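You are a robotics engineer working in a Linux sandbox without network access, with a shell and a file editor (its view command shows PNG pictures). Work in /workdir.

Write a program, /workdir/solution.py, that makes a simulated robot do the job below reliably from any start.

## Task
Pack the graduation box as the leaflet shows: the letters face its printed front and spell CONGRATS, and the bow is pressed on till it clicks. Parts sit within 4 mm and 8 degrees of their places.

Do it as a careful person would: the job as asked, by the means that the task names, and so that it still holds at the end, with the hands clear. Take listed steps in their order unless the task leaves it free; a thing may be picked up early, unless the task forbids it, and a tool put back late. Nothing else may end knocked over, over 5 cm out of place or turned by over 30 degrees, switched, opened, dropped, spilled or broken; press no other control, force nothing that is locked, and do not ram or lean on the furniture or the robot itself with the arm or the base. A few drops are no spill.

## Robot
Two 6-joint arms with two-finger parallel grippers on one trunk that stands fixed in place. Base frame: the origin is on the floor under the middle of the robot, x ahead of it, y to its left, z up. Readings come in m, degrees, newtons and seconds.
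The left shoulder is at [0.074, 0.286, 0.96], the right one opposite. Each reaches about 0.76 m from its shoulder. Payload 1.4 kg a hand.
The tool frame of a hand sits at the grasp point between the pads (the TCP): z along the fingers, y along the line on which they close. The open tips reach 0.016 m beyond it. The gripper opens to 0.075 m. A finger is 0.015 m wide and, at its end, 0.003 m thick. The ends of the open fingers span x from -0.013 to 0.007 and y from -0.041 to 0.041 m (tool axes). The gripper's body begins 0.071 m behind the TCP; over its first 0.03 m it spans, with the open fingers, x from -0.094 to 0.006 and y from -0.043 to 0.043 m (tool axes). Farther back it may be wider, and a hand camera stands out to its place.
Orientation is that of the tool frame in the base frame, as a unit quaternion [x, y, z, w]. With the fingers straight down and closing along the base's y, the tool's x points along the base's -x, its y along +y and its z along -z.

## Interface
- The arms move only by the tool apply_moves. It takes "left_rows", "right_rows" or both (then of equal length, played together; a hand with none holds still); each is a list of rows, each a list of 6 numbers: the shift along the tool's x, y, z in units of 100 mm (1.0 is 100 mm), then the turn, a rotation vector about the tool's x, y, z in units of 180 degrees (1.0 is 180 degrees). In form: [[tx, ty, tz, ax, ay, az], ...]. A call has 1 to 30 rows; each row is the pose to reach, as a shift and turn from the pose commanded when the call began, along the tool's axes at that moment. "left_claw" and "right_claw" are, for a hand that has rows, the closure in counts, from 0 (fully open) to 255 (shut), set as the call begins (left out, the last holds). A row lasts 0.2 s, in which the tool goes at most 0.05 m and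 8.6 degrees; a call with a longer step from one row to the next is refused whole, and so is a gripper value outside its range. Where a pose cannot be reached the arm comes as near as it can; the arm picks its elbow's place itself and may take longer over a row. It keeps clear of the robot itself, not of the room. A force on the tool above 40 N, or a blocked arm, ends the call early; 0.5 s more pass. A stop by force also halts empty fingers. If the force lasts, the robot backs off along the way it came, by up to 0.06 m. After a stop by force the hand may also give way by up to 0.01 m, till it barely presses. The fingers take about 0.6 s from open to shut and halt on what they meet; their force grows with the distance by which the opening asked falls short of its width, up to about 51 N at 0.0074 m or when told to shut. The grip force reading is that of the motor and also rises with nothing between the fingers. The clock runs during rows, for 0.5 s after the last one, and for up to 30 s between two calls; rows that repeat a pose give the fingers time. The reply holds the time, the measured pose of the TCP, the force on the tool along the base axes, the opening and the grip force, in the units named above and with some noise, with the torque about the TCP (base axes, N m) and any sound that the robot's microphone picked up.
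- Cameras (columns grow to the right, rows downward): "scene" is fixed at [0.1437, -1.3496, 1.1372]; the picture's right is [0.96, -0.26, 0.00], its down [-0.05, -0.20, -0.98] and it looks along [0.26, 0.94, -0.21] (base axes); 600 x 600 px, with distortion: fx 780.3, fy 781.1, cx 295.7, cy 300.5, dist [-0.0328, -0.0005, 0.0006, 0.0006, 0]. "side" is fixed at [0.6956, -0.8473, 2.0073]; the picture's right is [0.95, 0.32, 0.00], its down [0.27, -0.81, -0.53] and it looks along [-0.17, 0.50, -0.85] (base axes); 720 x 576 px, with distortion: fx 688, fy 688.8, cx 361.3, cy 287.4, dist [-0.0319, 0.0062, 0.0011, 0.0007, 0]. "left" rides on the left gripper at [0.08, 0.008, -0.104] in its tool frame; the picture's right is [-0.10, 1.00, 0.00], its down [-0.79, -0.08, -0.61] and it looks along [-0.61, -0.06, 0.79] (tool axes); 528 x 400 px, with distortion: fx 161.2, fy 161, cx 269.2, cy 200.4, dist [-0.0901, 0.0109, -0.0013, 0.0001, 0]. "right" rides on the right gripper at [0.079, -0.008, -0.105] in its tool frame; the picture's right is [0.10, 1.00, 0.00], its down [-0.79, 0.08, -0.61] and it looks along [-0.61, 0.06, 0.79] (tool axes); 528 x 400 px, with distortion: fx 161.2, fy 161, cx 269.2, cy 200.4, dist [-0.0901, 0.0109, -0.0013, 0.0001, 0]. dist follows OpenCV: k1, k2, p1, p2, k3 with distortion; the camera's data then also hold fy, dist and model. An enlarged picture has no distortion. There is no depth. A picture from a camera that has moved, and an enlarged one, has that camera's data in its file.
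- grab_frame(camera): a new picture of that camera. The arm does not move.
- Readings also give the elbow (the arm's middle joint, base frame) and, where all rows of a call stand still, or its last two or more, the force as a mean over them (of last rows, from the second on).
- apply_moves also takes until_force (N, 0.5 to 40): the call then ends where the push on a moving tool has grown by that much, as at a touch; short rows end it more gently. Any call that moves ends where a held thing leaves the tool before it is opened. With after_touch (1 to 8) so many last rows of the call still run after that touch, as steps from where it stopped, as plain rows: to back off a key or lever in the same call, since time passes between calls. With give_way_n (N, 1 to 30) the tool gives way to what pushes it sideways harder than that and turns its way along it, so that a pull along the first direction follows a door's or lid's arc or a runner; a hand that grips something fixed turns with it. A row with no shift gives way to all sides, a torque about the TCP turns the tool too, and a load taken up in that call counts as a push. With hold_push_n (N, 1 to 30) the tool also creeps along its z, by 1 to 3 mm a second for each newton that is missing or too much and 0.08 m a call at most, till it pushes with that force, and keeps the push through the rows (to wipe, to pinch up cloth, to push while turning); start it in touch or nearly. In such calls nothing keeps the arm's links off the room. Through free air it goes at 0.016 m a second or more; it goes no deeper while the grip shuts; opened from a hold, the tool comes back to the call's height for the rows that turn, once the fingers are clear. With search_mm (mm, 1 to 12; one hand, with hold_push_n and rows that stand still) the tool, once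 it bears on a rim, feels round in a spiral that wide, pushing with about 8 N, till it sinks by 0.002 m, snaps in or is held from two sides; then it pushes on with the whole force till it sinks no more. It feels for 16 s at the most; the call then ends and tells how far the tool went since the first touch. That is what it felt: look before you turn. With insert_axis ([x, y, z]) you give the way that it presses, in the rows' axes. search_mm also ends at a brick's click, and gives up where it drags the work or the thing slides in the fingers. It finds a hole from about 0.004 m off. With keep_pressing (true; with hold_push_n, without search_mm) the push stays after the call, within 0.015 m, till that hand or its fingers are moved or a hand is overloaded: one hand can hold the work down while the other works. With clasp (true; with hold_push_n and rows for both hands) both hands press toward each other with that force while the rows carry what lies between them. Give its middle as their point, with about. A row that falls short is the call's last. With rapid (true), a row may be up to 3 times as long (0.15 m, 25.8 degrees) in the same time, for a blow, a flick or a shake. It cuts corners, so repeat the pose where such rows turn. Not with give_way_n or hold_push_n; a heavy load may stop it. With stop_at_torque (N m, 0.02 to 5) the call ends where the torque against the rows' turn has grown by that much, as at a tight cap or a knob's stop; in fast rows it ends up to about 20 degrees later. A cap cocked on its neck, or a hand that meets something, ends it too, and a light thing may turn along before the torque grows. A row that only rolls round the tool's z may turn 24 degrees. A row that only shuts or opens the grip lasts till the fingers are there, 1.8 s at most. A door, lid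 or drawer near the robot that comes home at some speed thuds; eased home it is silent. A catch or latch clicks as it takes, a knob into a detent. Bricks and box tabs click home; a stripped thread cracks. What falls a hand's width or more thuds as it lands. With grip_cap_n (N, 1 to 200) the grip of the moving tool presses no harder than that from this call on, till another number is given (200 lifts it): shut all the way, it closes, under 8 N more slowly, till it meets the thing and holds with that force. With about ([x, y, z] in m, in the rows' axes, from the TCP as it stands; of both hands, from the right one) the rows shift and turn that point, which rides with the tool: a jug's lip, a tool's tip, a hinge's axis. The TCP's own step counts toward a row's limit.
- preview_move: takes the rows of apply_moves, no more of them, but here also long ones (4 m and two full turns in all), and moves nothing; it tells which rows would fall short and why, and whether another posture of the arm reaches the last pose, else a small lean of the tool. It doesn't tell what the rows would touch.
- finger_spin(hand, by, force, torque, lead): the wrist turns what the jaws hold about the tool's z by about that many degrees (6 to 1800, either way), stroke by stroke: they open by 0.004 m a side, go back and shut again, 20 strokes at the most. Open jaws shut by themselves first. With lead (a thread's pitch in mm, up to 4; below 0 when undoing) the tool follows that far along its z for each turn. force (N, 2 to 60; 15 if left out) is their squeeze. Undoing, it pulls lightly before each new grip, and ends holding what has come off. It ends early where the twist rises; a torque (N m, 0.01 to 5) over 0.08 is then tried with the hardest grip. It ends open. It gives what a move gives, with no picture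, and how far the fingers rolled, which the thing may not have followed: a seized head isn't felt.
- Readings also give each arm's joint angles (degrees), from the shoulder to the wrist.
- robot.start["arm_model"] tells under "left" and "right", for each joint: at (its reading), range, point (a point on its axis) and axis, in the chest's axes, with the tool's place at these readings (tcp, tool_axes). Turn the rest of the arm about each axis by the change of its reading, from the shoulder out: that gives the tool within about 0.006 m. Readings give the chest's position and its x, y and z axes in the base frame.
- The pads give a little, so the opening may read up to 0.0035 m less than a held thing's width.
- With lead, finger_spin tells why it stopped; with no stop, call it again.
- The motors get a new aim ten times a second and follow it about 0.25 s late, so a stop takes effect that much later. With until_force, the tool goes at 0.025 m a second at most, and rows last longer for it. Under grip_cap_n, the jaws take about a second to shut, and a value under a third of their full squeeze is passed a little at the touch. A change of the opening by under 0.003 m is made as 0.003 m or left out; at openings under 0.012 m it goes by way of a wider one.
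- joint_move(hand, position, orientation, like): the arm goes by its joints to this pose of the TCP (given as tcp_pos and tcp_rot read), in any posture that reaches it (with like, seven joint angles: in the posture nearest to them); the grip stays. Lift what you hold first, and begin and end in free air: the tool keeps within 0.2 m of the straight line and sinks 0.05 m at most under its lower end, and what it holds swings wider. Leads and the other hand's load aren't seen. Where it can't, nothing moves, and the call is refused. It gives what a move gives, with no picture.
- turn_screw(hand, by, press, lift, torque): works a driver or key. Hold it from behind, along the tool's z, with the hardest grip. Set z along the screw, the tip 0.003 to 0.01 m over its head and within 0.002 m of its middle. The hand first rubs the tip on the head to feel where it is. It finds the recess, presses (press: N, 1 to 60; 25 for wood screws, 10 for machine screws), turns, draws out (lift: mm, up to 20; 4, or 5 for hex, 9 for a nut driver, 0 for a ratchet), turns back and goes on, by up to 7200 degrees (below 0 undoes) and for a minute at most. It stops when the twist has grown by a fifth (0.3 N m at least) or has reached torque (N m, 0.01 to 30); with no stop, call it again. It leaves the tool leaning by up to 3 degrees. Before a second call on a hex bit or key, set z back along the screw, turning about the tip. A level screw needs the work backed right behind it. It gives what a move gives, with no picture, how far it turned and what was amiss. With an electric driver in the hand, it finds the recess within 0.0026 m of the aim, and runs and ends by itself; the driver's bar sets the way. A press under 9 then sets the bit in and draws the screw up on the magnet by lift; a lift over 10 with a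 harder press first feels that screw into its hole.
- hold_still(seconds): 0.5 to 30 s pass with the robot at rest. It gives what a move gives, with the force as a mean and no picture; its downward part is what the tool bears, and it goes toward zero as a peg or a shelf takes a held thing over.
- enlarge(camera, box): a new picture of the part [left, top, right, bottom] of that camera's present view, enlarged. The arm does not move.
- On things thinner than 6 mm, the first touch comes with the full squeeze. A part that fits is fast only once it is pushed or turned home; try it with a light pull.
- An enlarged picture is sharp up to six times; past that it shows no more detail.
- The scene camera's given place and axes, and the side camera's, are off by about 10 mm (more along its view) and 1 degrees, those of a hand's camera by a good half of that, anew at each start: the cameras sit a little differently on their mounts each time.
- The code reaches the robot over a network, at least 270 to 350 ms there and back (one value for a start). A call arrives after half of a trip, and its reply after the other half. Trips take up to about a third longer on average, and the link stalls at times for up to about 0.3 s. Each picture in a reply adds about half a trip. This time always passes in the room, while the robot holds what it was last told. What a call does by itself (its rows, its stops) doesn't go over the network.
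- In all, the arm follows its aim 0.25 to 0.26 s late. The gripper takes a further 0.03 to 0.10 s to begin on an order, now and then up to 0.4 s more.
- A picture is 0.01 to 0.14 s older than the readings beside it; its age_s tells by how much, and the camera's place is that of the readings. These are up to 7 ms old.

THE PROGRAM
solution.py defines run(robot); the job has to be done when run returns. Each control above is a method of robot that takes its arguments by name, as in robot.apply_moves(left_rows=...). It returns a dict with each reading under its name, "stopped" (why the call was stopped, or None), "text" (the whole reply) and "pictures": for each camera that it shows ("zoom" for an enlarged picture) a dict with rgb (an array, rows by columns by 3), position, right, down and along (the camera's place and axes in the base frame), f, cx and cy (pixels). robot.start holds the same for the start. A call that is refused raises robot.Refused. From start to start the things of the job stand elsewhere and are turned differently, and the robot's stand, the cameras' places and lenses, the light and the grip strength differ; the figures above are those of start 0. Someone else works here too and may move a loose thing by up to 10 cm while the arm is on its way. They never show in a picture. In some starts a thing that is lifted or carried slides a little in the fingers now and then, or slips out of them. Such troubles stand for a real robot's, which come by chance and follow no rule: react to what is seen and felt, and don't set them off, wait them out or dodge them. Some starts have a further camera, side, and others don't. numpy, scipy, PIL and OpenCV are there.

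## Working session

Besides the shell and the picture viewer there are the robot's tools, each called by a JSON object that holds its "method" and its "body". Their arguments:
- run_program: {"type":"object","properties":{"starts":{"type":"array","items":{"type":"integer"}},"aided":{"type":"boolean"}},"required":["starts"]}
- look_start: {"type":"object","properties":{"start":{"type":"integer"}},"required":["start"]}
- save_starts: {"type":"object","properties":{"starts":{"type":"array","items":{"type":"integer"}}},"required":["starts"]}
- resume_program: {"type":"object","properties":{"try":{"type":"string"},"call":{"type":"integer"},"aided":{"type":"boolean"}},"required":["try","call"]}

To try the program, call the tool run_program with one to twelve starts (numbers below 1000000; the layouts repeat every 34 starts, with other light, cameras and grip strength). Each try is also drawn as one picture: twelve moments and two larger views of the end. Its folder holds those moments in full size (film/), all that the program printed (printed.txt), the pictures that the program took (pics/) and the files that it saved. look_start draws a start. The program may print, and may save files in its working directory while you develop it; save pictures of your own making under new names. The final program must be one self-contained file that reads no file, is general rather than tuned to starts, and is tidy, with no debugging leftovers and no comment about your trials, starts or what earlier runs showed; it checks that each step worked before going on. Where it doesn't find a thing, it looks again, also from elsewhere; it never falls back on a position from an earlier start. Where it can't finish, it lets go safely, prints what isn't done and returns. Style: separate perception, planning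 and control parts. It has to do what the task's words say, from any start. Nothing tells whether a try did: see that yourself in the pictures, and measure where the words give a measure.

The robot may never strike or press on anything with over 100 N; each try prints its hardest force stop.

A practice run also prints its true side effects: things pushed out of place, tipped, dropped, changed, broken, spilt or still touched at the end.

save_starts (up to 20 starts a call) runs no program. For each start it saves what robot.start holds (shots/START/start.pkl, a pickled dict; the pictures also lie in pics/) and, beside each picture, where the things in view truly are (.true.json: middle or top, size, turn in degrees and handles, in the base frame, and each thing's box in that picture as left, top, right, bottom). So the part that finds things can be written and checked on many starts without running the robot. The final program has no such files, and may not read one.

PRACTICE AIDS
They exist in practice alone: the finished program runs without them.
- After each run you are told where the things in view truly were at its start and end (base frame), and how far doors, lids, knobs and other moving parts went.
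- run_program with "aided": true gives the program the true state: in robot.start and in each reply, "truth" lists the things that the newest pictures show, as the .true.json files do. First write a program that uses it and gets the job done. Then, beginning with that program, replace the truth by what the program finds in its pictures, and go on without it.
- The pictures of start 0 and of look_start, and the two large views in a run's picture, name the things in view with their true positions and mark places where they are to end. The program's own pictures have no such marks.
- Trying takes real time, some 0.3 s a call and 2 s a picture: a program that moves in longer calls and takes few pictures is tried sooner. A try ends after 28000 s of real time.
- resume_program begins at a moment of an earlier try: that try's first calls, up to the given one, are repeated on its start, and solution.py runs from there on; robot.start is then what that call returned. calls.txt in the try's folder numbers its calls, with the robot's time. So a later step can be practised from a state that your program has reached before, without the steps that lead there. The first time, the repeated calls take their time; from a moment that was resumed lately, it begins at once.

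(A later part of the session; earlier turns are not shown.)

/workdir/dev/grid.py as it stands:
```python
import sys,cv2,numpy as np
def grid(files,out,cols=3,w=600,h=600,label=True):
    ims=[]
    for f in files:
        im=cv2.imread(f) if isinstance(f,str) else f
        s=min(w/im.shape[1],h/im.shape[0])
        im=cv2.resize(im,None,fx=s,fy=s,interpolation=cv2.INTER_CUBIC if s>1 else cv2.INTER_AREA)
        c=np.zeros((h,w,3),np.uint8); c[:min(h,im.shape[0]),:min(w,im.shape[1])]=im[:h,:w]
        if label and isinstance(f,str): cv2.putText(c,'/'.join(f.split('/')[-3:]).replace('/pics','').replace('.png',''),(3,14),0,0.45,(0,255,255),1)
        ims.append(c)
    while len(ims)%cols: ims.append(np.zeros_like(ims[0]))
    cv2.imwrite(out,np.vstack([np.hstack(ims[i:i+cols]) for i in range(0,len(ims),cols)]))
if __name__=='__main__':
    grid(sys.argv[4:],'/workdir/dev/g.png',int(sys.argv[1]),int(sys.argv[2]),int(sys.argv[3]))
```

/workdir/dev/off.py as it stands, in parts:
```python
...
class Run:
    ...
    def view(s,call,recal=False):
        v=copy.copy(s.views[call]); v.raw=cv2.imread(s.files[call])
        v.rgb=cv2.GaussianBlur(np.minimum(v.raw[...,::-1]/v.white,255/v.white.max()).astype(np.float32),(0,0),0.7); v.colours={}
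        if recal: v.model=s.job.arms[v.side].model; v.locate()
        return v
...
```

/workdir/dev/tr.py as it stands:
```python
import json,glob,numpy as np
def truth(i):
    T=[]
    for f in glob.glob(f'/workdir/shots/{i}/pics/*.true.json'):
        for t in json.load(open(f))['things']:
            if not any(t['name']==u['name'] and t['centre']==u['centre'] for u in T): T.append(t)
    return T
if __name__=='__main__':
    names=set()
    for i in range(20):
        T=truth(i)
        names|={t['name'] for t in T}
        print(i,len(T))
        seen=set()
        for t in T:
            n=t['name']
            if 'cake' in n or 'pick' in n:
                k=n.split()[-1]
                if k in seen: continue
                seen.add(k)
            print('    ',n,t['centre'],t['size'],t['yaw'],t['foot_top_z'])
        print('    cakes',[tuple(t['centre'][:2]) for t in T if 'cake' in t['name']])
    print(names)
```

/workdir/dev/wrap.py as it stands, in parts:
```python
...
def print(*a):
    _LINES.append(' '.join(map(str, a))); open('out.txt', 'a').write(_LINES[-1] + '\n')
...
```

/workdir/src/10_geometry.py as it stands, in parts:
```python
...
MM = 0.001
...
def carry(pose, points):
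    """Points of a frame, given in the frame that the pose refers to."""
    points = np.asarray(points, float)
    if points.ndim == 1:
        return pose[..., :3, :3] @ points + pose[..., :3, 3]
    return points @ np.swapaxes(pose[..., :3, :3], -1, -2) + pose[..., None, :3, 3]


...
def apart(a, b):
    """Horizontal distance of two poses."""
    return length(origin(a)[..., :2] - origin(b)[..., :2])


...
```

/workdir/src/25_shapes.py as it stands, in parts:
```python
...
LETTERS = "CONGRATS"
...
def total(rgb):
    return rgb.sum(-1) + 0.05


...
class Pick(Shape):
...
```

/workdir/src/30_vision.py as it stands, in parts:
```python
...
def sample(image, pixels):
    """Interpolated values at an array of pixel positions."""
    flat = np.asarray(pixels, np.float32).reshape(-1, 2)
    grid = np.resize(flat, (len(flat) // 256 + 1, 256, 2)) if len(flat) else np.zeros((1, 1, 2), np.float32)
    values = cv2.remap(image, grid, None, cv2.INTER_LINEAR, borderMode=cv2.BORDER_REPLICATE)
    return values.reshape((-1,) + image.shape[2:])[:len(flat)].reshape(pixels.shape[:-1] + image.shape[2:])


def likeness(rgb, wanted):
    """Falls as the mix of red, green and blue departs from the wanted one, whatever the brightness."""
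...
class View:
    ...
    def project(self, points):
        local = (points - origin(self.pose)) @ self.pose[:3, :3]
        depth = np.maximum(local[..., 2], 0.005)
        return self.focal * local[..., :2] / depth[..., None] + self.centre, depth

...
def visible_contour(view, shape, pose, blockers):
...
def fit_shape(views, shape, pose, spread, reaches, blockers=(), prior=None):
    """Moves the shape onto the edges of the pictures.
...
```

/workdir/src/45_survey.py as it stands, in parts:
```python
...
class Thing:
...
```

View /workdir/dev/g.png

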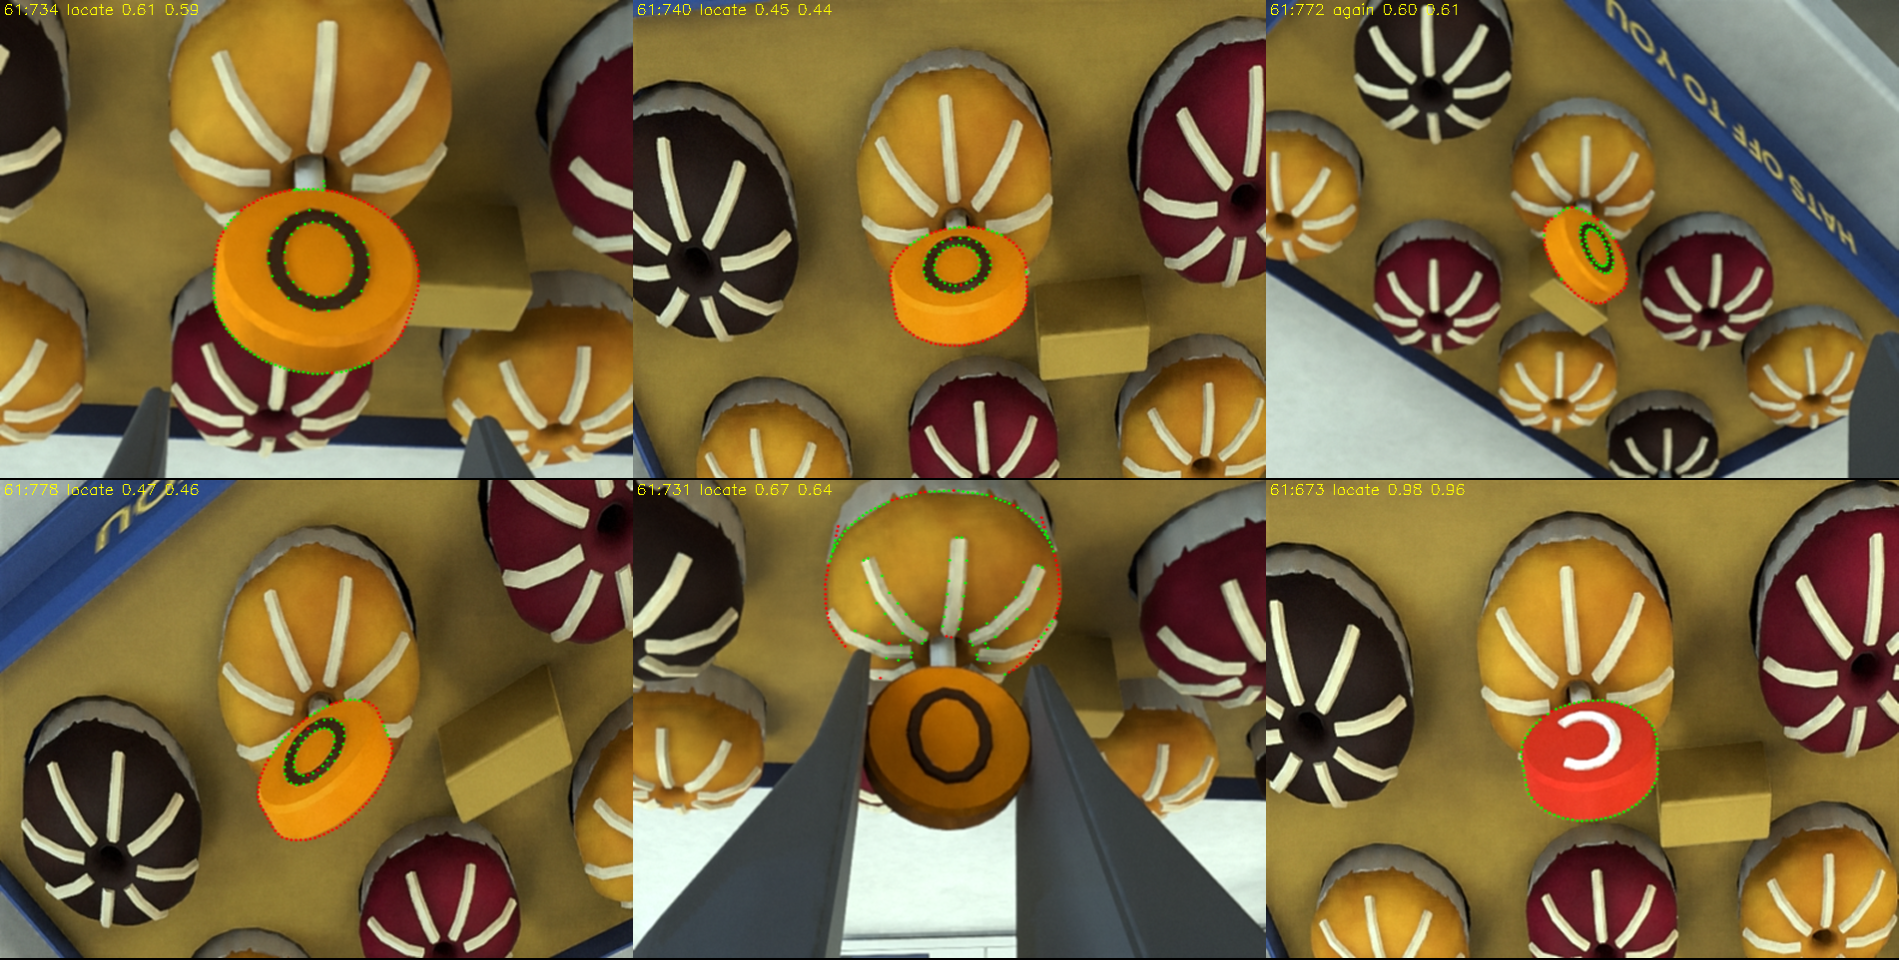

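```bash
cd /workdir; sed -n 1,260p src/30_vision.py
```

```text
# ======================================================================================
# Perception: pictures, edges and the fitting of known shapes
# ======================================================================================

def sample(image, pixels):
    """Interpolated values at an array of pixel positions."""
    flat = np.asarray(pixels, np.float32).reshape(-1, 2)
    grid = np.resize(flat, (len(flat) // 256 + 1, 256, 2)) if len(flat) else np.zeros((1, 1, 2), np.float32)
    values = cv2.remap(image, grid, None, cv2.INTER_LINEAR, borderMode=cv2.BORDER_REPLICATE)
    return values.reshape((-1,) + image.shape[2:])[:len(flat)].reshape(pixels.shape[:-1] + image.shape[2:])


def likeness(rgb, wanted):
    """Falls as the mix of red, green and blue departs from the wanted one, whatever the brightness."""
    mix, wanted = ((colour + 0.01) / (colour + 0.01).sum(-1, keepdims=True) for colour in (rgb, np.array(wanted)))
    miss, purer = (mix - wanted) / length(wanted - 1 / 3), unit_length(wanted - 1 / 3)
    # Shade makes a colour purer, and sheen makes it somewhat paler.
    excess = miss @ purer
    allowed = excess * np.clip(0.92 + excess, 0, 0.5)
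    return -np.log(1 + length(miss - allowed[..., None] * purer) / 0.22)


def hull(pixels):
    """Indices of the convex outline, in the order that has the outside on the right."""
    return cv2.convexHull(np.asarray(pixels * 16, np.float32), clockwise=False, returnPoints=False).ravel()


def right_of(directions):
    return directions[..., ::-1] * [1, -1] / (length(directions)[..., None] + 1e-12)


def depth_in(polygon, points):
    """How far inside a convex polygon the points lie."""
    normals = right_of(np.roll(polygon, -1, 0) - polygon)
    return np.min(np.sum(polygon * normals, 1) - points @ normals.T, -1)


class View:
    """An undistorted picture of a hand camera, with colours relative to the table's white."""

    def __init__(self, picture, white, joints, lag, gap, model):
        self.rgb = cv2.GaussianBlur(np.minimum(picture["rgb"] / white, 255 / white.max()).astype(np.float32), (0, 0), 0.7)
        self.focal, self.centre = picture["f"], np.array([picture["cx"], picture["cy"]])
        self.size = np.array(self.rgb.shape[1::-1])
        self.joints, self.lag, self.gap, self.model = joints, lag, gap, model
        self.colours = {}
        self.locate()

    def locate(self):
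        """Takes the camera's place from the arm's model as it now stands."""
        self.pose = self.model.camera(self.joints + self.model.play(self.lag))
        self.hand = self.pose @ inverse(self.model.camera_in_hand)

    def project(self, points):
        local = (points - origin(self.pose)) @ self.pose[:3, :3]
        depth = np.maximum(local[..., 2], 0.005)
        return self.focal * local[..., :2] / depth[..., None] + self.centre, depth

    def colour(self, name):
        """For each pixel, how well it matches a named colour or a given (r, g, b)."""
        if name not in self.colours:
            self.colours[name] = (COLOURS[name](self.rgb) if name in COLOURS else likeness(self.rgb, name)).astype(np.float32)
        return self.colours[name]

    def contains(self, pixels):
        return np.all((pixels > 3) & (pixels < self.size - 4), -1)

    def mask(self, solids, grow):
        mask = np.zeros(self.rgb.shape[:2], np.uint8)
        for solid in solids:
            pixels = np.clip(self.project(solid)[0], -4000, 4000)
            cv2.fillConvexPoly(mask, np.round(pixels[hull(pixels)]).astype(np.int32), 1)
        return cv2.dilate(mask, np.ones((2 * grow + 1,) * 2, np.uint8))

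    def shows(self, pixels):
        """Whether the pixels are in the picture and not taken up by the hand."""
        if "hand" not in self.colours:
            body = lattice([-0.1, 0.006], [-0.06, 0.06], [-0.042, -0.07])
            solids = [carry(self.hand, solid) for solid in finger_solids(self.gap) + [body]]
            self.colours["hand"] = self.mask(solids, 2 + int(self.focal / 150)).astype(np.float32)
        return self.contains(pixels) & (sample(self.colours["hand"], pixels) < 0.5)


def silhouette(view, pose, solids, covers=(), spacing=4):
    """Points on the joint outline of convex solids, and the outward normals in the picture."""
    outlines = []
    for solid in list(solids) + list(covers):
        solid = part_above(solid, carry(inverse(view.pose) @ pose, solid)[:, 2] - 0.006)
        if len(solid) > 2:
            pixels, depth = view.project(carry(pose, solid))
            order = hull(pixels)
            outlines.append((solid[order], pixels[order], depth[order]))
    points, normals = [np.zeros((0, 3))], [np.zeros((0, 2))]
    for index, (corners, pixels, depth) in enumerate(outlines[:len(solids)]):
        sides = np.roll(pixels, -1, 0) - pixels
        ends = np.r_[0, np.cumsum(length(sides))]
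        along = np.arange(spacing / 2, min(ends[-1], 20000), spacing)
        a = np.searchsorted(ends, along) - 1
        b = (a + 1) % len(corners)
        share = (along - ends[a]) / length(sides)[a]
        spots = pixels[a] + share[:, None] * sides[a]
        keep = view.contains(spots)
        for other, outline in enumerate(outlines):
            if other != index:
                keep &= depth_in(outline[1], spots) < (0.0 if other > index else -0.05)
        share = share * depth[a] / (share * depth[a] + (1 - share) * depth[b])
        points.append((corners[a] + share[:, None] * (corners[b] - corners[a]))[keep])
        normals.append(right_of(sides[a])[keep])
    return np.concatenate(points), np.concatenate(normals)


def picture_normals(view, pose, points, tangents, outward):
    """Normals in the picture of curves in space, on the side to which the outward vectors point."""
    pixels = view.project(carry(pose, points))[0]
    normals = right_of(view.project(carry(pose, points + 0.1 * MM * tangents))[0] - pixels)
    side = np.sum((view.project(carry(pose, points + 0.1 * MM * outward))[0] - pixels) * normals, 1)
    return normals * np.where(side < 0, -1, 1)[:, None]


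def find_edges(view, colour, pixels, normals, reach):
    """Along each normal, the place within reach (pixels) where the colour ends, and if there is one."""
    steps = np.arange(-np.ceil(reach) - 3, np.ceil(reach) + 4)
    profile = sample(view.colour(colour), pixels[:, None] + steps[:, None] * normals[:, None])
    fall = (profile[:, :-6] + profile[:, 1:-5] + profile[:, 2:-4]
            - profile[:, 4:-2] - profile[:, 5:-1] - profile[:, 6:]) / 3
    fall = np.minimum(length(fall), 0.5 + 0.1 * length(fall)) if fall.ndim == 3 else fall
    best = np.argmax(fall - 0.25 * (steps[3:-3] / reach) ** 2, 1)
    offset = steps[3:-3][best]
    steps = np.arange(-3.5, 3.6, 0.5)
    colours = sample(view.rgb, pixels[:, None] + (offset[:, None] + steps)[..., None] * normals[:, None])
    contrast = colours[:, :3].mean(1) - colours[:, -3:].mean(1)
    slope = np.maximum(-np.diff(np.einsum("ntc,nc->nt", colours, contrast), axis=1), 0)
    slope = np.maximum(slope - 0.4 * slope.max(1, keepdims=True), 0) + 1e-12
    offset = offset + slope @ (steps[:-1] + 0.25) / slope.sum(1)
    return pixels + offset[:, None] * normals, fall[np.arange(len(best)), best] > 0.35


@dataclass
class Fit:
    """A pose, the share of the contour's points that lie on edges, and that share for its ends or its sides alone."""

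    pose: np.ndarray
    information: np.ndarray
    support: float
    weakest: float
    points: int

    @property
    def trust(self):
        """A long thing that has been shifted lengthways still fits well at its sides."""
        return min(self.support, self.weakest + 0.2)

    @property
    def evidence(self):
        """For comparing attitudes, which show more or less of the contour."""
        return (self.support - 0.35) * self.points


def visible_contour(view, shape, pose, blockers):
    for points, normals, colour in shape.contour(view, pose):
        world = carry(pose, points)
        pixels = view.project(world)[0]
        keep = view.contains(pixels) if shape.is_hand else view.shows(pixels)
        for blocker in blockers:
            keep &= ~blocker.hides(origin(view.pose), world)
        if keep.any():
            yield points[keep], normals[keep], colour


def fit_shape(views, shape, pose, spread, reaches, blockers=(), prior=None):
    """Moves the shape onto the edges of the pictures.

    The spread is how far it may differ from the prior, in its own axes. Each of the reaches is
    one round, in which edges are looked for that far from the shape's contour.
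    """
    prior = pose if prior is None else prior
    stiffness = np.diag(1 / np.square(spread))
    for reach in reaches:
        matches = []
        for view in views:
            for points, normals, colour in visible_contour(view, shape, pose, blockers):
                pixels, depth = view.project(carry(pose, points))
                edges, found = find_edges(view, colour, pixels, normals, max(2.5, reach * view.focal / depth.mean()))
                matches.append((view, points, normals, edges, found))
        for _ in range(3):
            information, pull = np.zeros((6, 6)), stiffness @ unscrew(inverse(pose) @ prior)
            outward, close = np.zeros((0, 3)), np.zeros(0, bool)
            for view, points, normals, edges, found in matches:
                pixels, depth = view.project(carry(pose, points))
                zoom = view.focal / depth
                miss = np.sum((edges - pixels) * normals, 1)
                slope = np.c_[normals, -np.sum(normals * (pixels - view.centre), 1) / view.focal] * zoom[:, None]
                slope = slope @ view.pose[:3, :3].T @ pose[:3, :3]
                noise = 0.35 + zoom * reach / 6
                outward, close = np.r_[outward, slope], np.r_[close, found & (np.abs(miss) < 2 * noise)]
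                slope = np.c_[slope, np.cross(points, slope)]
                weight = found * min(1, 40 / (found.sum() + 1)) / (noise ** 2 + miss ** 2)
                information += slope.T @ (weight[:, None] * slope)
                pull += slope.T @ (weight * miss)
            pose = pose @ screw(np.linalg.solve(information + stiffness, pull))
    ends = np.abs(outward[:, 0]) > np.abs(outward[:, 1])
    weakest = min((close[part].sum() + 2) / (part.sum() + 2) for part in (ends, ~ends))
    return Fit(pose, information, close.sum() / max(len(close), 1), weakest, len(close))


def contrast(views, colour, marked, blank, poses):
    """For each pose, the colour's mean at the marked points less that at the blank ones."""
    means = []
    for points in (marked, blank):
        amount, count = 0.0, 0.2 * len(points)
        for view in views:
            pixels = view.project(carry(poses, points))[0]
            seen = view.shows(pixels)
            amount, count = amount + np.sum(seen * sample(view.colour(colour), pixels), -1), count + seen.sum(-1)
        means.append((amount, count - 0.2 * len(points), count))
    (on, on_count, on_full), (off, off_count, off_full) = means
    trust = np.minimum(on_count / on_full, off_count / off_full)
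    return trust * (on / np.maximum(on_count, 1) - off / np.maximum(off_count, 1))


def climb(score, pose, reach, step, yaw_reach, yaw_step):
    """The pose nearby with the best score, from a coarse grid and a finer one."""
    for spans in ((reach, step, yaw_reach, yaw_step), (step, step / 3, yaw_step, yaw_step / 3)):
        shifts, yaws = (np.arange(-span, span + by / 2, by) for span, by in (spans[:2], spans[2:]))
        x, y, yaw = lattice(shifts, shifts, yaws).T
        poses = pose @ upright(x, y, 0, yaw)
        pose = poses[np.argmax(score(poses))]
    return pose


PLAN_CELL = 3 * MM
PLAN_X, PLAN_Y = np.arange(0.1, 1.0, PLAN_CELL), np.arange(-0.8, 0.8, PLAN_CELL)


def plan_map(views, colour, height):
    """Where the views agree that the colour is at this height; one half where none shows anything."""
    points = lattice(PLAN_X, PLAN_Y, [height])
    layers = []
    for view in views:
        pixels = view.project(points)[0]
        ray = points - origin(view.pose)
        seen = view.shows(pixels) & (length(ray[:, :2]) < -1.9 * ray[:, 2])
        layers.append(np.where(seen, sample(view.colour(colour), pixels), np.nan))
    layers = np.sort(layers, 0)
    lowest = np.take_along_axis(layers, np.isfinite(layers).sum(0, keepdims=True) // 4, 0)
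    return np.nan_to_num(lowest, nan=0.5).astype(np.float32).reshape(len(PLAN_X), len(PLAN_Y))


def pattern_scores(views, shape, table):
    """For each of the shape's yaws and each spot of the plan, how well its pattern shows."""
    plan = plan_map(views, shape.plan_colour, table + shape.plan_height * shape.unit)
    reach = int(1.25 * shape.radius / PLAN_CELL) + 3
    x, y = np.mgrid[-reach:reach + 1, -reach:reach + 1] * PLAN_CELL / shape.unit
    scores = []
    for yaw in shape.plan_yaws:
        inside, outside = shape.pattern(x * np.cos(yaw) + y * np.sin(yaw), y * np.cos(yaw) - x * np.sin(yaw))
        scores.append(cv2.filter2D(plan, -1, (inside / inside.sum() - outside / outside.sum()).astype(np.float32)))
    return np.array(scores)
```

```bash
cd /workdir/dev; cat t160.py; python3 - <<'E'
from off import *
R=Run(78,61)
for c in (734,740,772):
    x=[x for x in R.notes if 'calls' in x and x['calls'][-1]==c][-1]; v=R.view(c); sh=x['shape']; pose=x['fit'].pose
    print(c,np.array(sh.tint),np.array(sh.tint)/sum(sh.tint), v.white)
    p,nn,col=next(visible_contour(v,sh,pose,[])); px=v.project(carry(pose,p))[0]
    for k in range(0,len(p),9):
        a,b=sample(v.rgb,px[k:k+1]-2*nn[k:k+1])[0],sample(v.rgb,px[k:k+1]+2*nn[k:k+1])[0]
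        print('  ',a,b,'%.2f %.2f'%(likeness(a,sh.tint),likeness(b,sh.tint)))
E
grep -n "COLOURS = " -A22 ../src/25_shapes.py
```

```text
# re-fit recorded locate notes with the present measure(); prints large differences
from off import *
from t100 import load
import re,pickle
def refit(n,st,kinds=None,every=1):
    R=Run(n,st); job=load(min(glob.glob(R.d+'/job[0-9]*.pkl'),key=lambda f:int(re.findall(r'job(\d+)',f)[0]))); S=job.scene; u=S.scale*MM; out=[]; prev={}
    for i,x in enumerate(R.notes):
        if x['kind']!='locate': continue
        sh=x['shape']; k=type(sh).__name__; c=x['calls'][0]; first=c-prev.get(x['name'],-99)>8; prev[x['name']]=c
        if kinds and k not in kinds or i%every: continue
        bl=[Thing('',s,p) for s,p in x['blockers']]
        if k=='Box':
            sh=Box(S.scale)
            if any(isinstance(b.shape,Insert) and apart(b.pose,x['before'])<0.012 for b in bl): sh.fill()
            if not any(y['name'].startswith('pick') for y in R.notes[i:]) and any(y['name'].startswith('pick') for y in R.notes[:i]): sh.veil()
        t=Thing(x['name'],sh,x['before'].copy()); inbox=any(isinstance(b.shape,Box) and b.beside(t.middle)<0 for b in bl)
        t.level=S.table+u*dict(Box=0,Cake=4*inbox,Insert=4*inbox,Lid=6*inbox,Pick=24 if inbox else 5,Bow=86*inbox)[k]
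        if lean(t.pose)>3*DEG or abs(t.level-t.pose[2,3])>12*MM: continue
        S.things=bl+[t]; seat=k=='Cake' and inbox and any(y['name'].startswith('pick') for y in R.notes[:i])
        f=S.measure(t,[R.view(c)],5*MM if seat else 14*MM if first else 6*MM,0.3*MM if seat else None)
        out.append((k,n,st,c,x,f,t.level))
    return out
if __name__=='__main__':
    n,st=map(int,sys.argv[1:3])
    for k,n,st,c,x,f,l in refit(n,st,sys.argv[3:]):
        o=x['fit']; d=(origin(f.pose)-origin(o.pose))/MM
        if length(d)>1.5: print(k,c,'old',((origin(o.pose)-origin(x['before']))/MM).round(1),'%.2f/%d'%(o.support,o.points),'new',((origin(f.pose)-origin(x['before']))/MM).round(1),'%.2f/%d'%(f.support,f.points),(origin(f.pose)/MM).round(1))
734 [0.981 0.663 0.109] [0.56  0.378 0.062] [203.662 220.022 207.406]
   [0.842 0.452 0.064] [0.415 0.293 0.09 ] -0.61 -0.38
   [0.984 0.602 0.204] [0.808 0.647 0.308] -0.50 -0.69
   [0.943 0.543 0.16 ] [0.564 0.431 0.212] -0.55 -0.67
   [0.751 0.399 0.087] [0.457 0.126 0.109] -0.65 -1.38
   [0.818 0.451 0.1  ] [0.475 0.116 0.132] -0.58 -1.45
   [0.911 0.52  0.126] [0.4   0.109 0.116] -0.53 -1.39
   [1.131 0.667 0.134] [0.471 0.127 0.098] -0.43 -1.39
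   [1.148 0.711 0.175] [0.61  0.482 0.377] -0.36 -1.24
   [1.135 0.683 0.11 ] [0.672 0.484 0.192] -0.36 -0.51
   [0.969 0.551 0.099] [1.011 0.889 0.747] -0.50 -1.44
   [0.951 0.529 0.056] [0.549 0.314 0.061] -0.54 -0.49
   [0.9   0.518 0.143] [0.858 0.805 0.769] -0.54 -1.65
   [0.912 0.507 0.045] [0.543 0.309 0.054] -0.55 -0.49
   [0.877 0.498 0.091] [0.397 0.261 0.059] -0.51 -0.23
   [0.822 0.443 0.067] [0.379 0.253 0.063] -0.60 -0.26
740 [0.981 0.663 0.109] [0.56  0.378 0.062] [201.668 219.031 208.588]
   [1.081 0.621 0.143] [0.413 0.295 0.103] -0.51 -0.45
   [1.109 0.651 0.126] [0.506 0.368 0.144] -0.44 -0.51
   [1.055 0.627 0.144] [0.517 0.381 0.156] -0.43 -0.55
   [1.108 0.678 0.121] [0.693 0.52  0.216] -0.33 -0.56
   [1.089 0.666 0.144] [0.66  0.503 0.217] -0.36 -0.59
   [1.021 0.597 0.096] [0.791 0.506 0.131] -0.44 -0.32
   [0.963 0.537 0.072] [0.895 0.786 0.642] -0.54 -1.40
   [0.949 0.528 0.075] [0.731 0.618 0.487] -0.54 -1.32
   [0.972 0.535 0.043] [0.689 0.432 0.117] -0.57 -0.37
   [0.988 0.552 0.105] [0.804 0.656 0.43 ] -0.55 -1.06
772 [0.981 0.663 0.109] [0.56  0.378 0.062] [180.242 194.721 183.555]
   [1.044 0.605 0.099] [0.477 0.342 0.143] -0.46 -0.55
   [1.093 0.609 0.13 ] [0.593 0.403 0.137] -0.56 -0.41
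   [1.237 0.723 0.126] [0.874 0.665 0.304] -0.44 -0.62
   [1.257 0.753 0.125] [0.464 0.294 0.049] -0.38 -0.21
   [1.059 0.609 0.111] [0.758 0.607 0.454] -0.48 -1.19
   [0.951 0.559 0.164] [0.72  0.546 0.364] -0.51 -1.00
   [0.988 0.568 0.103] [0.43  0.31  0.138] -0.48 -0.59
39:COLOURS = {
40-    "navy": lambda c: ramp((c[..., 2] - c[..., 0]) / total(c), 0.06, 0.16),
41-    "gold": lambda c: ramp(yellowness(c) / total(c), 0.06, 0.18),
42-    "deep gold": lambda c: ramp(yellowness(c) / total(c), 0.133, 0.242),
43-    "filled box": lambda c: np.max([COLOURS["navy"](c), COLOURS["gold"](c), ramp(total(c), 0.7, 0.45)], 0),
44-    "not table": lambda c: np.maximum(ramp((c[..., 0] - c[..., 2]) / total(c), 0.04, 0.12), ramp(total(c), 1.7, 1.2)),
45-    "table": lambda c: ramp(total(c), 1.8, 2.3) * ramp(saturation(c), 0.08, 0.04),
46-    "crumb": lambda c: -0.8 * np.log(c[..., 2] + 0.04),
47-    "blue": lambda c: c[..., 2],
48-    "dark": lambda c: -np.log(total(c)),
49-    "ink": lambda c: -0.7 * np.log(c[..., 0] + 0.05),
50-    "red share": lambda c: c[..., 0] / total(c),
51-    "vivid": vivid,
52-    "any": lambda c: 2.5 * np.log(c + 0.06),
53-    "ribbon": lambda c: yellowness(c) * (4 / total(c) + 2.2),
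54-    "finger": lambda c: ramp(total(c) / 3, 0.65, 0.45) * ramp(saturation(c), 0.2, 0.1),
55-}
56-
57-
58-def block(half_x, half_y, low, high, per_side=1):
59-    return np.r_[rectangle(half_x, half_y, low, per_side), rectangle(half_x, half_y, high, per_side)]
60-
61-
```

```bash
cd /workdir/dev; sed -n 1,38p ../src/25_shapes.py; ls ../keep | tr '\n' ' '; cat keep.sh; df -h /workdir | tail -1; cat > t162.py <<'E'
from off import *
for d in sorted(glob.glob('/workdir/runs/07[2-8]_*')):
    if not os.path.exists(d+'/log.pkl'): continue
    n,st=int(d.split('/')[-1][:3]),int(d.split('start')[-1])
    try: R=Run(n,st)
    except Exception as e: print(d,e); continue
    out='%d/%d'%(n,st)
    for L in 'ON':
        xs=[x for x in R.notes if x['kind']=='locate' and x['name']=='pick '+L]
        if not xs: continue
        x=xs[min(1,len(xs)-1)]; sh=x['shape']
        try: v=R.view(x['calls'][0])
        except Exception: continue
        p,nn,col=next(visible_contour(v,sh,x['fit'].pose,[])); px=v.project(carry(x['fit'].pose,p))[0]
        c=sample(v.rgb,px-5*nn); m=np.median(c/c.sum(1,keepdims=True),0); t=np.array(sh.tint)
        out+=' | %s tint %s R %.2f close %s min sup %s'%(L,(t/t.sum()).round(2),t[0],m.round(2),np.sort([x['fit'].support for x in xs])[:2].round(2))
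    print(out)
E
python3 t162.py
```

```text
# ======================================================================================
# The parts. Sizes are in mm for the full-size kit; all of them follow one measured scale.
# A part's frame stands on its foot, with x along its long side. The box is printed on -y.
# ======================================================================================

# As the leaflet shows them: the back row, then the front row, each from the left.
SLOTS = [(x, y) for y in (34, -34) for x in (-93, -31, 31, 93)]
FLAVOURS = ["chocolate", "lemon", "red velvet", "lemon", "lemon", "red velvet", "lemon", "chocolate"]
LETTERS = "CONGRATS"
CRUMBS = {"chocolate": (0.2, 0.16, 0.14), "lemon": (0.93, 0.65, 0.3), "red velvet": (0.45, 0.16, 0.17)}
LETTER_HUES = np.array([358, 26, 50, 114, 178, 219, 268, 336]) * DEG


def total(rgb):
    return rgb.sum(-1) + 0.05


def saturation(rgb):
    return (rgb.max(-1) - rgb.min(-1)) / total(rgb)


def yellowness(rgb):
    return np.maximum(np.minimum(rgb[..., 0], 1.3 * rgb[..., 1]) - rgb[..., 2], 0)


def hue(rgb):
    return np.arctan2(np.sqrt(3) * (rgb[..., 1] - rgb[..., 2]), 2 * rgb[..., 0] - rgb[..., 1] - rgb[..., 2])


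def vivid(rgb):
    """Strong colours, and weaker ones that are no shade of wood."""
    cool = np.maximum(rgb[..., 2] - rgb[..., 1], rgb[..., 1] - rgb[..., 0]) / total(rgb)
    weak = ramp(saturation(rgb), 0.07, 0.13) * ramp(cool, 0.02, 0.06)
    return np.maximum(ramp(saturation(rgb), 0.3, 0.42), weak) * ramp(total(rgb), 0.4, 0.7)


002_start0 026_start12 027_start12 028_start12 029_start12 030_start12 030_start2 031_start12 031_start2 032_start0 032_start46 033_start46 034_start46 035_start46 036_start46 037_start0 038_start0 038_start1 038_start3 038_start4 039_start3 040_start3 041_start37 042_start3 043_start1 043_start15 043_start4 043_start5 043_start6 043_start7 043_start8 043_start9 044_start1 044_start15 044_start3 044_start5 044_start6 044_start7 044_start8 044_start9 045_start3 046_start3 047_start3 048_start1 048_start10 048_start11 048_start14 048_start2 048_start3 048_start5 048_start8 049_start3 050_start2 050_start8 051_start2 051_start8 052_start8 053_start8 054_start8 055_start2 055_start8 056_start10 057_start10 057_start8 058_start10 058_start8 059_start2 059_start8 060_start2 061_start2 061_start8 062_start12 062_start13 062_start16 062_start8 063_start0 063_start12 063_start14 063_start42 064_start14 064_start15 064_start2 064_start9 065_start14 066_start17 066_start18 066_start19 066_start9 068_start52 068_start53 069_start52 070_start53 071_start39 071_start41 071_start51 071_start86 072_start35 072_start37 072_start43 072_start45 072_start47 072_start48 072_start73 072_start76 073_start120 073_start34 073_start36 073_start38 073_start40 073_start44 073_start49 073_start50 073_start75 073_start80 073_start85 073_start87 074_start38 074_start44 074_start69 074_start71 074_start75 074_start77 074_start81 074_start82 075_start20 075_start21 075_start22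 075_start23 075_start24 075_start25 075_start26 076_start27 076_start28 076_start29 076_start30 076_start31 076_start32 076_start33 077_start23 078_start111 078_start119 078_start55 078_start57 078_start58 078_start61 078_start64 078_start67 final_073.py #!/bin/bash
cd /workdir; mkdir -p keep
for d in runs/*; do n=$(basename $d); if [ ! -d keep/$n ] && ls $d/pics/*.png >/dev/null 2>&1; then mkdir keep/$n; cp -l $d/pics/*zoom.png keep/$n/ 2>/dev/null; cp -rl $d/film $d/film.png keep/$n/ 2>/dev/null; fi; done
/dev/vda        252G   21G   61G  26% /
72/35 | O tint [0.55 0.29 0.16] R 1.08 close [0.56 0.29 0.15] min sup [0.99 1.  ] | N tint [0.49 0.39 0.12] R 1.08 close [0.49 0.39 0.12] min sup [0.88 0.9 ]
72/37 | O tint [0.57 0.36 0.07] R 0.86 close [0.6  0.36 0.05] min sup [0.85 0.89] | N tint [0.49 0.46 0.05] R 0.75 close [0.49 0.46 0.05] min sup [0.87 0.91]
72/43 | O tint [0.57 0.33 0.09] R 1.07 close [0.6  0.33 0.07] min sup [0.86 0.87] | N tint [0.5  0.44 0.06] R 0.86 close [0.5  0.43 0.07] min sup [0.91 0.92]
72/45 | O tint [0.56 0.35 0.09] R 1.01 close [0.59 0.35 0.06] min sup [0.83 0.87] | N tint [0.47 0.44 0.09] R 1.15 close [0.49 0.44 0.07] min sup [0.92 0.93]
72/47 | O tint [0.6  0.34 0.06] R 1.05 close [0.63 0.34 0.02] min sup [0.91 0.91] | N tint [0.5  0.45 0.05] R 1.13 close [0.53 0.45 0.02] min sup [0.89 0.91]
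72/48 | O tint [0.63 0.33 0.04] R 1.04 close [0.66 0.33 0.01] min sup [0.91 0.95] | N tint [0.52 0.46 0.02] R 1.05 close [0.54 0.46 0.  ] min sup [0.9 0.9]
72/73 | O tint [0.59 0.35 0.07] R 0.89 close [0.6  0.35 0.05] min sup [0.94 0.94] | N tint [0.49 0.44 0.07] R 0.86 close [0.49 0.45 0.06] min sup [0.92 0.92]
72/76 | O tint [0.54 0.3  0.17] R 0.85 close [0.54 0.3  0.17] min sup [0.98 1.  ] | N tint [0.48 0.38 0.14] R 1.03 close [0.46 0.39 0.15] min sup [0.73 0.8 ]
73/120 | O tint [0.6  0.35 0.05] R 1.20 close [0.65 0.34 0.  ] min sup [0.74 0.75] | N tint [0.5  0.47 0.03] R 1.14 close [0.54 0.46 0.  ] min sup [0.89 0.9 ]
73/34 | O tint [0.62 0.34 0.04] R 1.07 close [0.65 0.34 0.01] min sup [0.94 0.94] | N tint [0.52 0.46 0.03] R 1.05 close [0.53 0.46 0.01] min sup [0.91 0.94]
73/36 | O tint [0.55 0.32 0.13] R 0.87 close [0.56 0.32 0.13] min sup [0.63 0.68] | N tint [0.47 0.41 0.13] R 0.90 close [0.47 0.41 0.12] min sup [0.89 0.9 ]
73/40 | O tint [0.56 0.31 0.12] R 0.82 close [0.56 0.32 0.12] min sup [0.85 0.9 ] | N tint [0.48 0.41 0.11] R 0.94 close [0.48 0.41 0.11] min sup [0.82 0.84]
73/49 | O tint [0.6  0.36 0.03] R 0.80 close [0.63 0.37 0.01] min sup [0.9  0.93] | N tint [0.49 0.47 0.04] R 0.88 close [0.5  0.48 0.03] min sup [0.92 0.92]
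73/50 | O tint [0.57 0.34 0.09] R 0.94 close [0.59 0.34 0.07] min sup [0.84 0.91] | N tint [0.48 0.43 0.08] R 0.84 close [0.49 0.43 0.08] min sup [0.9  0.91]
73/80 | O tint [0.61 0.3  0.09] R 1.18 close [0.66 0.29 0.05] min sup [0.86 0.92] | N tint [0.52 0.42 0.06] R 1.22 close [0.55 0.43 0.02] min sup [0.9  0.91]
73/85 | O tint [0.62 0.33 0.06] R 1.07 close [0.65 0.32 0.03] min sup [0.89 0.93] | N tint [0.52 0.44 0.04] R 1.11 close [0.54 0.45 0.01] min sup [0.88 0.94]
73/87 | O tint [0.59 0.31 0.09] R 0.83 close [0.61 0.31 0.08] min sup [0.86 0.89] | N tint [0.51 0.42 0.06] R 0.82 close [0.52 0.42 0.06] min sup [0.91 0.92]
74/38
74/44 | O tint [0.6 0.3 0.1] R 1.06 close [0.63 0.3  0.07] min sup [0.95 0.99] | N tint [0.52 0.42 0.06] R 1.06 close [0.54 0.42 0.04] min sup [0.9  0.94]
74/69 | O tint [0.57 0.31 0.11] R 1.20 close [0.58 0.31 0.11] min sup [0.95 0.97] | N tint [0.49 0.41 0.09] R 1.19 close [0.49 0.42 0.09] min sup [0.84 0.86]
74/71
74/75 | O tint [0.57 0.29 0.14] R 0.77 close [0.58 0.28 0.14] min sup [0.87 0.99] | N tint [0.49 0.4  0.11] R 0.99 close [0.5 0.4 0.1] min sup [0.7  0.91]
74/77
74/81 | O tint [0.6  0.32 0.07] R 1.06 close [0.64 0.33 0.04] min sup [0.89 0.99] | N tint [0.51 0.43 0.05] R 1.21 close [0.54 0.44 0.03] min sup [0.92 0.93]
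74/82 | O tint [0.58 0.32 0.1 ] R 0.93 close [0.61 0.32 0.07] min sup [0.85 0.88] | N tint [0.5  0.43 0.07] R 0.82 close [0.51 0.43 0.06] min sup [0.89 0.91]
75/20 | O tint [0.59 0.3  0.11] R 1.15 close [0.62 0.29 0.09] min sup [0.91 0.94] | N tint [0.52 0.42 0.06] R 1.20 close [0.54 0.42 0.04] min sup [0.88 0.9 ]
75/21 | O tint [0.59 0.31 0.1 ] R 0.91 close [0.6  0.31 0.09] min sup [0.95 0.98] | N tint [0.51 0.43 0.07] R 0.96 close [0.51 0.43 0.07] min sup [0.88 0.89]
75/22 | O tint [0.65 0.3  0.05] R 0.87 close [0.64 0.29 0.07] min sup [0.79 0.88] | N tint [0.55 0.43 0.02] R 0.79 close [0.56 0.43 0.01] min sup [0.85 0.88]
75/23
75/24
75/25 | O tint [0.55 0.31 0.14] R 0.94 close [0.55 0.32 0.14] min sup [0.92 0.93] | N tint [0.47 0.4  0.13] R 0.94 close [0.46 0.41 0.12] min sup [0.73 0.77]
75/26 | O tint [0.57 0.32 0.11] R 0.78 close [0.59 0.31 0.1 ] min sup [0.86 0.88] | N tint [0.49 0.41 0.1 ] R 1.01 close [0.49 0.42 0.09] min sup [0.92 0.92]
76/27 | O tint [0.58 0.29 0.13] R 1.00 close [0.58 0.29 0.13] min sup [0.98 0.99] | N tint [0.51 0.4  0.08] R 1.15 close [0.51 0.41 0.09] min sup [0.65 0.65]
76/28 | O tint [0.6  0.27 0.13] R 0.82 close [0.61 0.27 0.12] min sup [0.99 0.99] | N tint [0.52 0.4  0.08] R 0.84 close [0.53 0.39 0.07] min sup [0.91 0.91]
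76/29 | O tint [0.57 0.34 0.09] R 1.03 close [0.59 0.35 0.07] min sup [0.82 0.89] | N tint [0.5  0.44 0.06] R 1.02 close [0.5  0.44 0.06] min sup [0.92 0.92]
76/30 | O tint [0.58 0.33 0.09] R 1.05 close [0.6  0.33 0.07] min sup [0.71 0.71] | N tint [0.5  0.43 0.06] R 1.23 close [0.5  0.43 0.07] min sup [0.83 0.88]
76/31 | O tint [0.58 0.29 0.13] R 0.75 close [0.57 0.3  0.13] min sup [0.96 0.96] | N tint [0.49 0.4  0.11] R 1.06 close [0.49 0.4  0.11] min sup [0.8  0.85]
76/32 | O tint [0.57 0.32 0.1 ] R 0.89 close [0.57 0.32 0.1 ] min sup [0.8  0.86] | N tint [0.49 0.42 0.09] R 1.00 close [0.48 0.43 0.09] min sup [0.88 0.92]
76/33 | O tint [0.6  0.34 0.07] R 0.97 close [0.6  0.34 0.06] min sup [0.89 0.93] | N tint [0.51 0.44 0.05] R 1.26 close [0.51 0.45 0.04] min sup [0.92 0.94]
77/23
78/111 | O tint [0.62 0.33 0.05] R 1.08 close [0.65 0.32 0.03] min sup [0.93 0.93] | N tint [0.53 0.45 0.03] R 1.02 close [0.54 0.46 0.01] min sup [0.9  0.95]
78/119 | O tint [0.59 0.28 0.14] R 0.78 close [0.59 0.28 0.13] min sup [0.99 0.99] | N tint [0.52 0.4  0.08] R 0.84 close [0.51 0.39 0.09] min sup [0.9  0.93]
78/55 | O tint [0.58 0.35 0.07] R 1.07 close [0.6  0.35 0.05] min sup [0.8  0.87] | N tint [0.5  0.45 0.05] R 1.17 close [0.48 0.45 0.06] min sup [0.9  0.91]
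78/57
78/58 | O tint [0.61 0.29 0.09] R 0.92 close [0.63 0.29 0.08] min sup [0.95 0.96] | N tint [0.52 0.41 0.07] R 1.08 close [0.54 0.42 0.04] min sup [0.85 0.89]
78/61 | O tint [0.56 0.38 0.06] R 0.98 close [0.63 0.35 0.03] min sup [0.45 0.47]
78/64 | O tint [0.6  0.32 0.08] R 0.97 close [0.61 0.32 0.07] min sup [0.9  0.98] | N tint [0.5  0.43 0.07] R 1.23 close [0.52 0.43 0.05] min sup [0.9  0.95]
78/67 | O tint [0.59 0.28 0.14] R 0.75 close [0.58 0.28 0.14] min sup [0.96 0.99] | N tint [0.51 0.4  0.09] R 0.78 close [0.51 0.4  0.09] min sup [0.92 0.93]
```

```bash
cd /workdir/dev; cat > t163.py <<'E'
from off import *
def learn(sh,view,pose,bl):
    points, normals,_ = next(visible_contour(view, sh, pose, bl))
    colours = sample(view.rgb, view.project(carry(pose, points))[0] - 4 * normals)
    return tuple(np.median(colours[total(colours) >= np.median(total(colours))], 0))
res={}
for n,st in [(78,61),(73,36),(76,27),(76,30),(74,75),(72,76),(73,120),(75,25),(75,22),(78,55)]:
    R=Run(n,st); out='%d/%d'%(n,st)
    for L in LETTERS:
        xs=[x for x in R.notes if x['kind'] in('locate','hold') and x['name']=='pick '+L]
        if len(xs)<3: continue
        B=lambda x:[Thing('',s,p) for s,p in x['blockers'] if apart(p,x['fit'].pose)<0.2]
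        x=xs[1]; sh=x['shape']; t=learn(sh,R.view(x['calls'][0]),x['fit'].pose,B(x)); rows=[]
        for x in xs[2:]:
            v=R.view(x['calls'][0]); row=[x['kind']=='hold']
            for tt in (sh.tint,t,tuple((np.array(t)/sum(t)+np.array(sh.tint)/sum(sh.tint))*0.8)):
                s=Pick(sh.unit/MM,tt,L); row.append(fit_shape([v],s,x['fit'].pose,[2*MM]*3+[0.05]*3,[2*MM,MM,MM],B(x)).support)
            rows.append(row)
        rows=np.array(rows); res.setdefault(L,[]).append(rows)
        if L in 'ON': out+=' | %s %s loc %s hold %s'%(L,(np.array(t)/sum(t)).round(2),rows[rows[:,0]==0,1:].min(0).round(2),rows[rows[:,0]==1,1:].min(0).round(2))
    print(out,flush=True)
for L,r in res.items():
    r=np.concatenate(r); print(L,'loc',r[r[:,0]==0,1:].mean(0),np.percentile(r[r[:,0]==0,1:],5,axis=0),'hold',r[r[:,0]==1,1:].mean(0),np.percentile(r[r[:,0]==1,1:],5,axis=0))
E
time python3 t163.py
```

```text
78/61 | O [0.6  0.34 0.06] loc [0.45 0.82 0.7 ] hold [0.92 0.97 0.93]
73/36 | O [0.54 0.31 0.14] loc [0.62 0.68 0.7 ] hold [0.87 0.85 0.86] | N [0.46 0.41 0.12] loc [0.88 0.88 0.9 ] hold [0.9 0.9 0.9]
76/27 | O [0.57 0.29 0.15] loc [0.98 0.98 0.98] hold [0.91 0.91 0.91] | N [0.5  0.41 0.09] loc [0.66 0.67 0.68] hold [0.85 0.87 0.87]
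76/30 | O [0.58 0.32 0.09] loc [0.71 0.72 0.71] hold [0.92 0.92 0.92] | N [0.5  0.43 0.07] loc [0.83 0.83 0.83] hold [0.87 0.87 0.87]
74/75 | O [0.57 0.28 0.15] loc [0.87 0.86 0.87] hold [0.96 0.95 0.96] | N [0.5  0.4  0.11] loc [0.7  0.69 0.7 ] hold [0.84 0.84 0.85]
72/76 | O [0.53 0.29 0.17] loc [0.98 0.98 0.98] hold [0.93 0.93 0.93] | N [0.45 0.39 0.15] loc [0.82 0.81 0.84] hold [0.89 0.89 0.89]
73/120 | O [0.64 0.35 0.01] loc [0.74 0.77 0.77] hold [0.81 0.84 0.83] | N [0.53 0.47 0.01] loc [0.89 0.92 0.91] hold [0.9  0.93 0.93]
75/25 | O [0.54 0.31 0.15] loc [0.93 0.98 0.94] hold [0.86 0.83 0.86] | N [0.46 0.41 0.13] loc [0.72 0.8  0.78] hold [0.74 0.8  0.79]
75/22 | O [0.63 0.29 0.08] loc [0.79 0.79 0.79] hold [0.97 0.97 0.97] | N [0.56 0.43 0.01] loc [0.84 0.89 0.86] hold [0.91 0.91 0.91]
78/55 | O [0.59 0.35 0.06] loc [0.79 0.74 0.8 ] hold [0.91 0.89 0.91] | N [0.48 0.46 0.07] loc [0.9  0.91 0.91] hold [0.91 0.92 0.92]
C loc [0.957 0.956 0.957] [0.845 0.863 0.856] hold [0.955 0.957 0.957] [0.867 0.868 0.868]
O loc [0.876 0.906 0.897] [0.613 0.738 0.715] hold [0.961 0.961 0.962] [0.883 0.865 0.873]
N loc [0.873 0.882 0.88 ] [0.692 0.686 0.692] hold [0.902 0.911 0.909] [0.84  0.87  0.848]
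G loc [0.974 0.974 0.975] [0.95 0.95 0.95] hold [0.969 0.969 0.969] [0.912 0.912 0.912]
R loc [0.995 0.994 0.995] [0.964 0.974 0.971] hold [0.946 0.943 0.944] [0.804 0.791 0.805]
A loc [0.978 0.985 0.983] [0.925 0.939 0.938] hold [0.967 0.971 0.97 ] [0.899 0.899 0.899]
T loc [0.956 0.955 0.956] [0.897 0.897 0.897] hold [0.91  0.911 0.91 ] [0.788 0.788 0.788]
S loc [0.961 0.971 0.969] [0.899 0.905 0.905] hold [0.941 0.944 0.944] [0.805 0.805 0.805]
real	2m10.412s
user	2m1.101s
sys	0m7.326s
```

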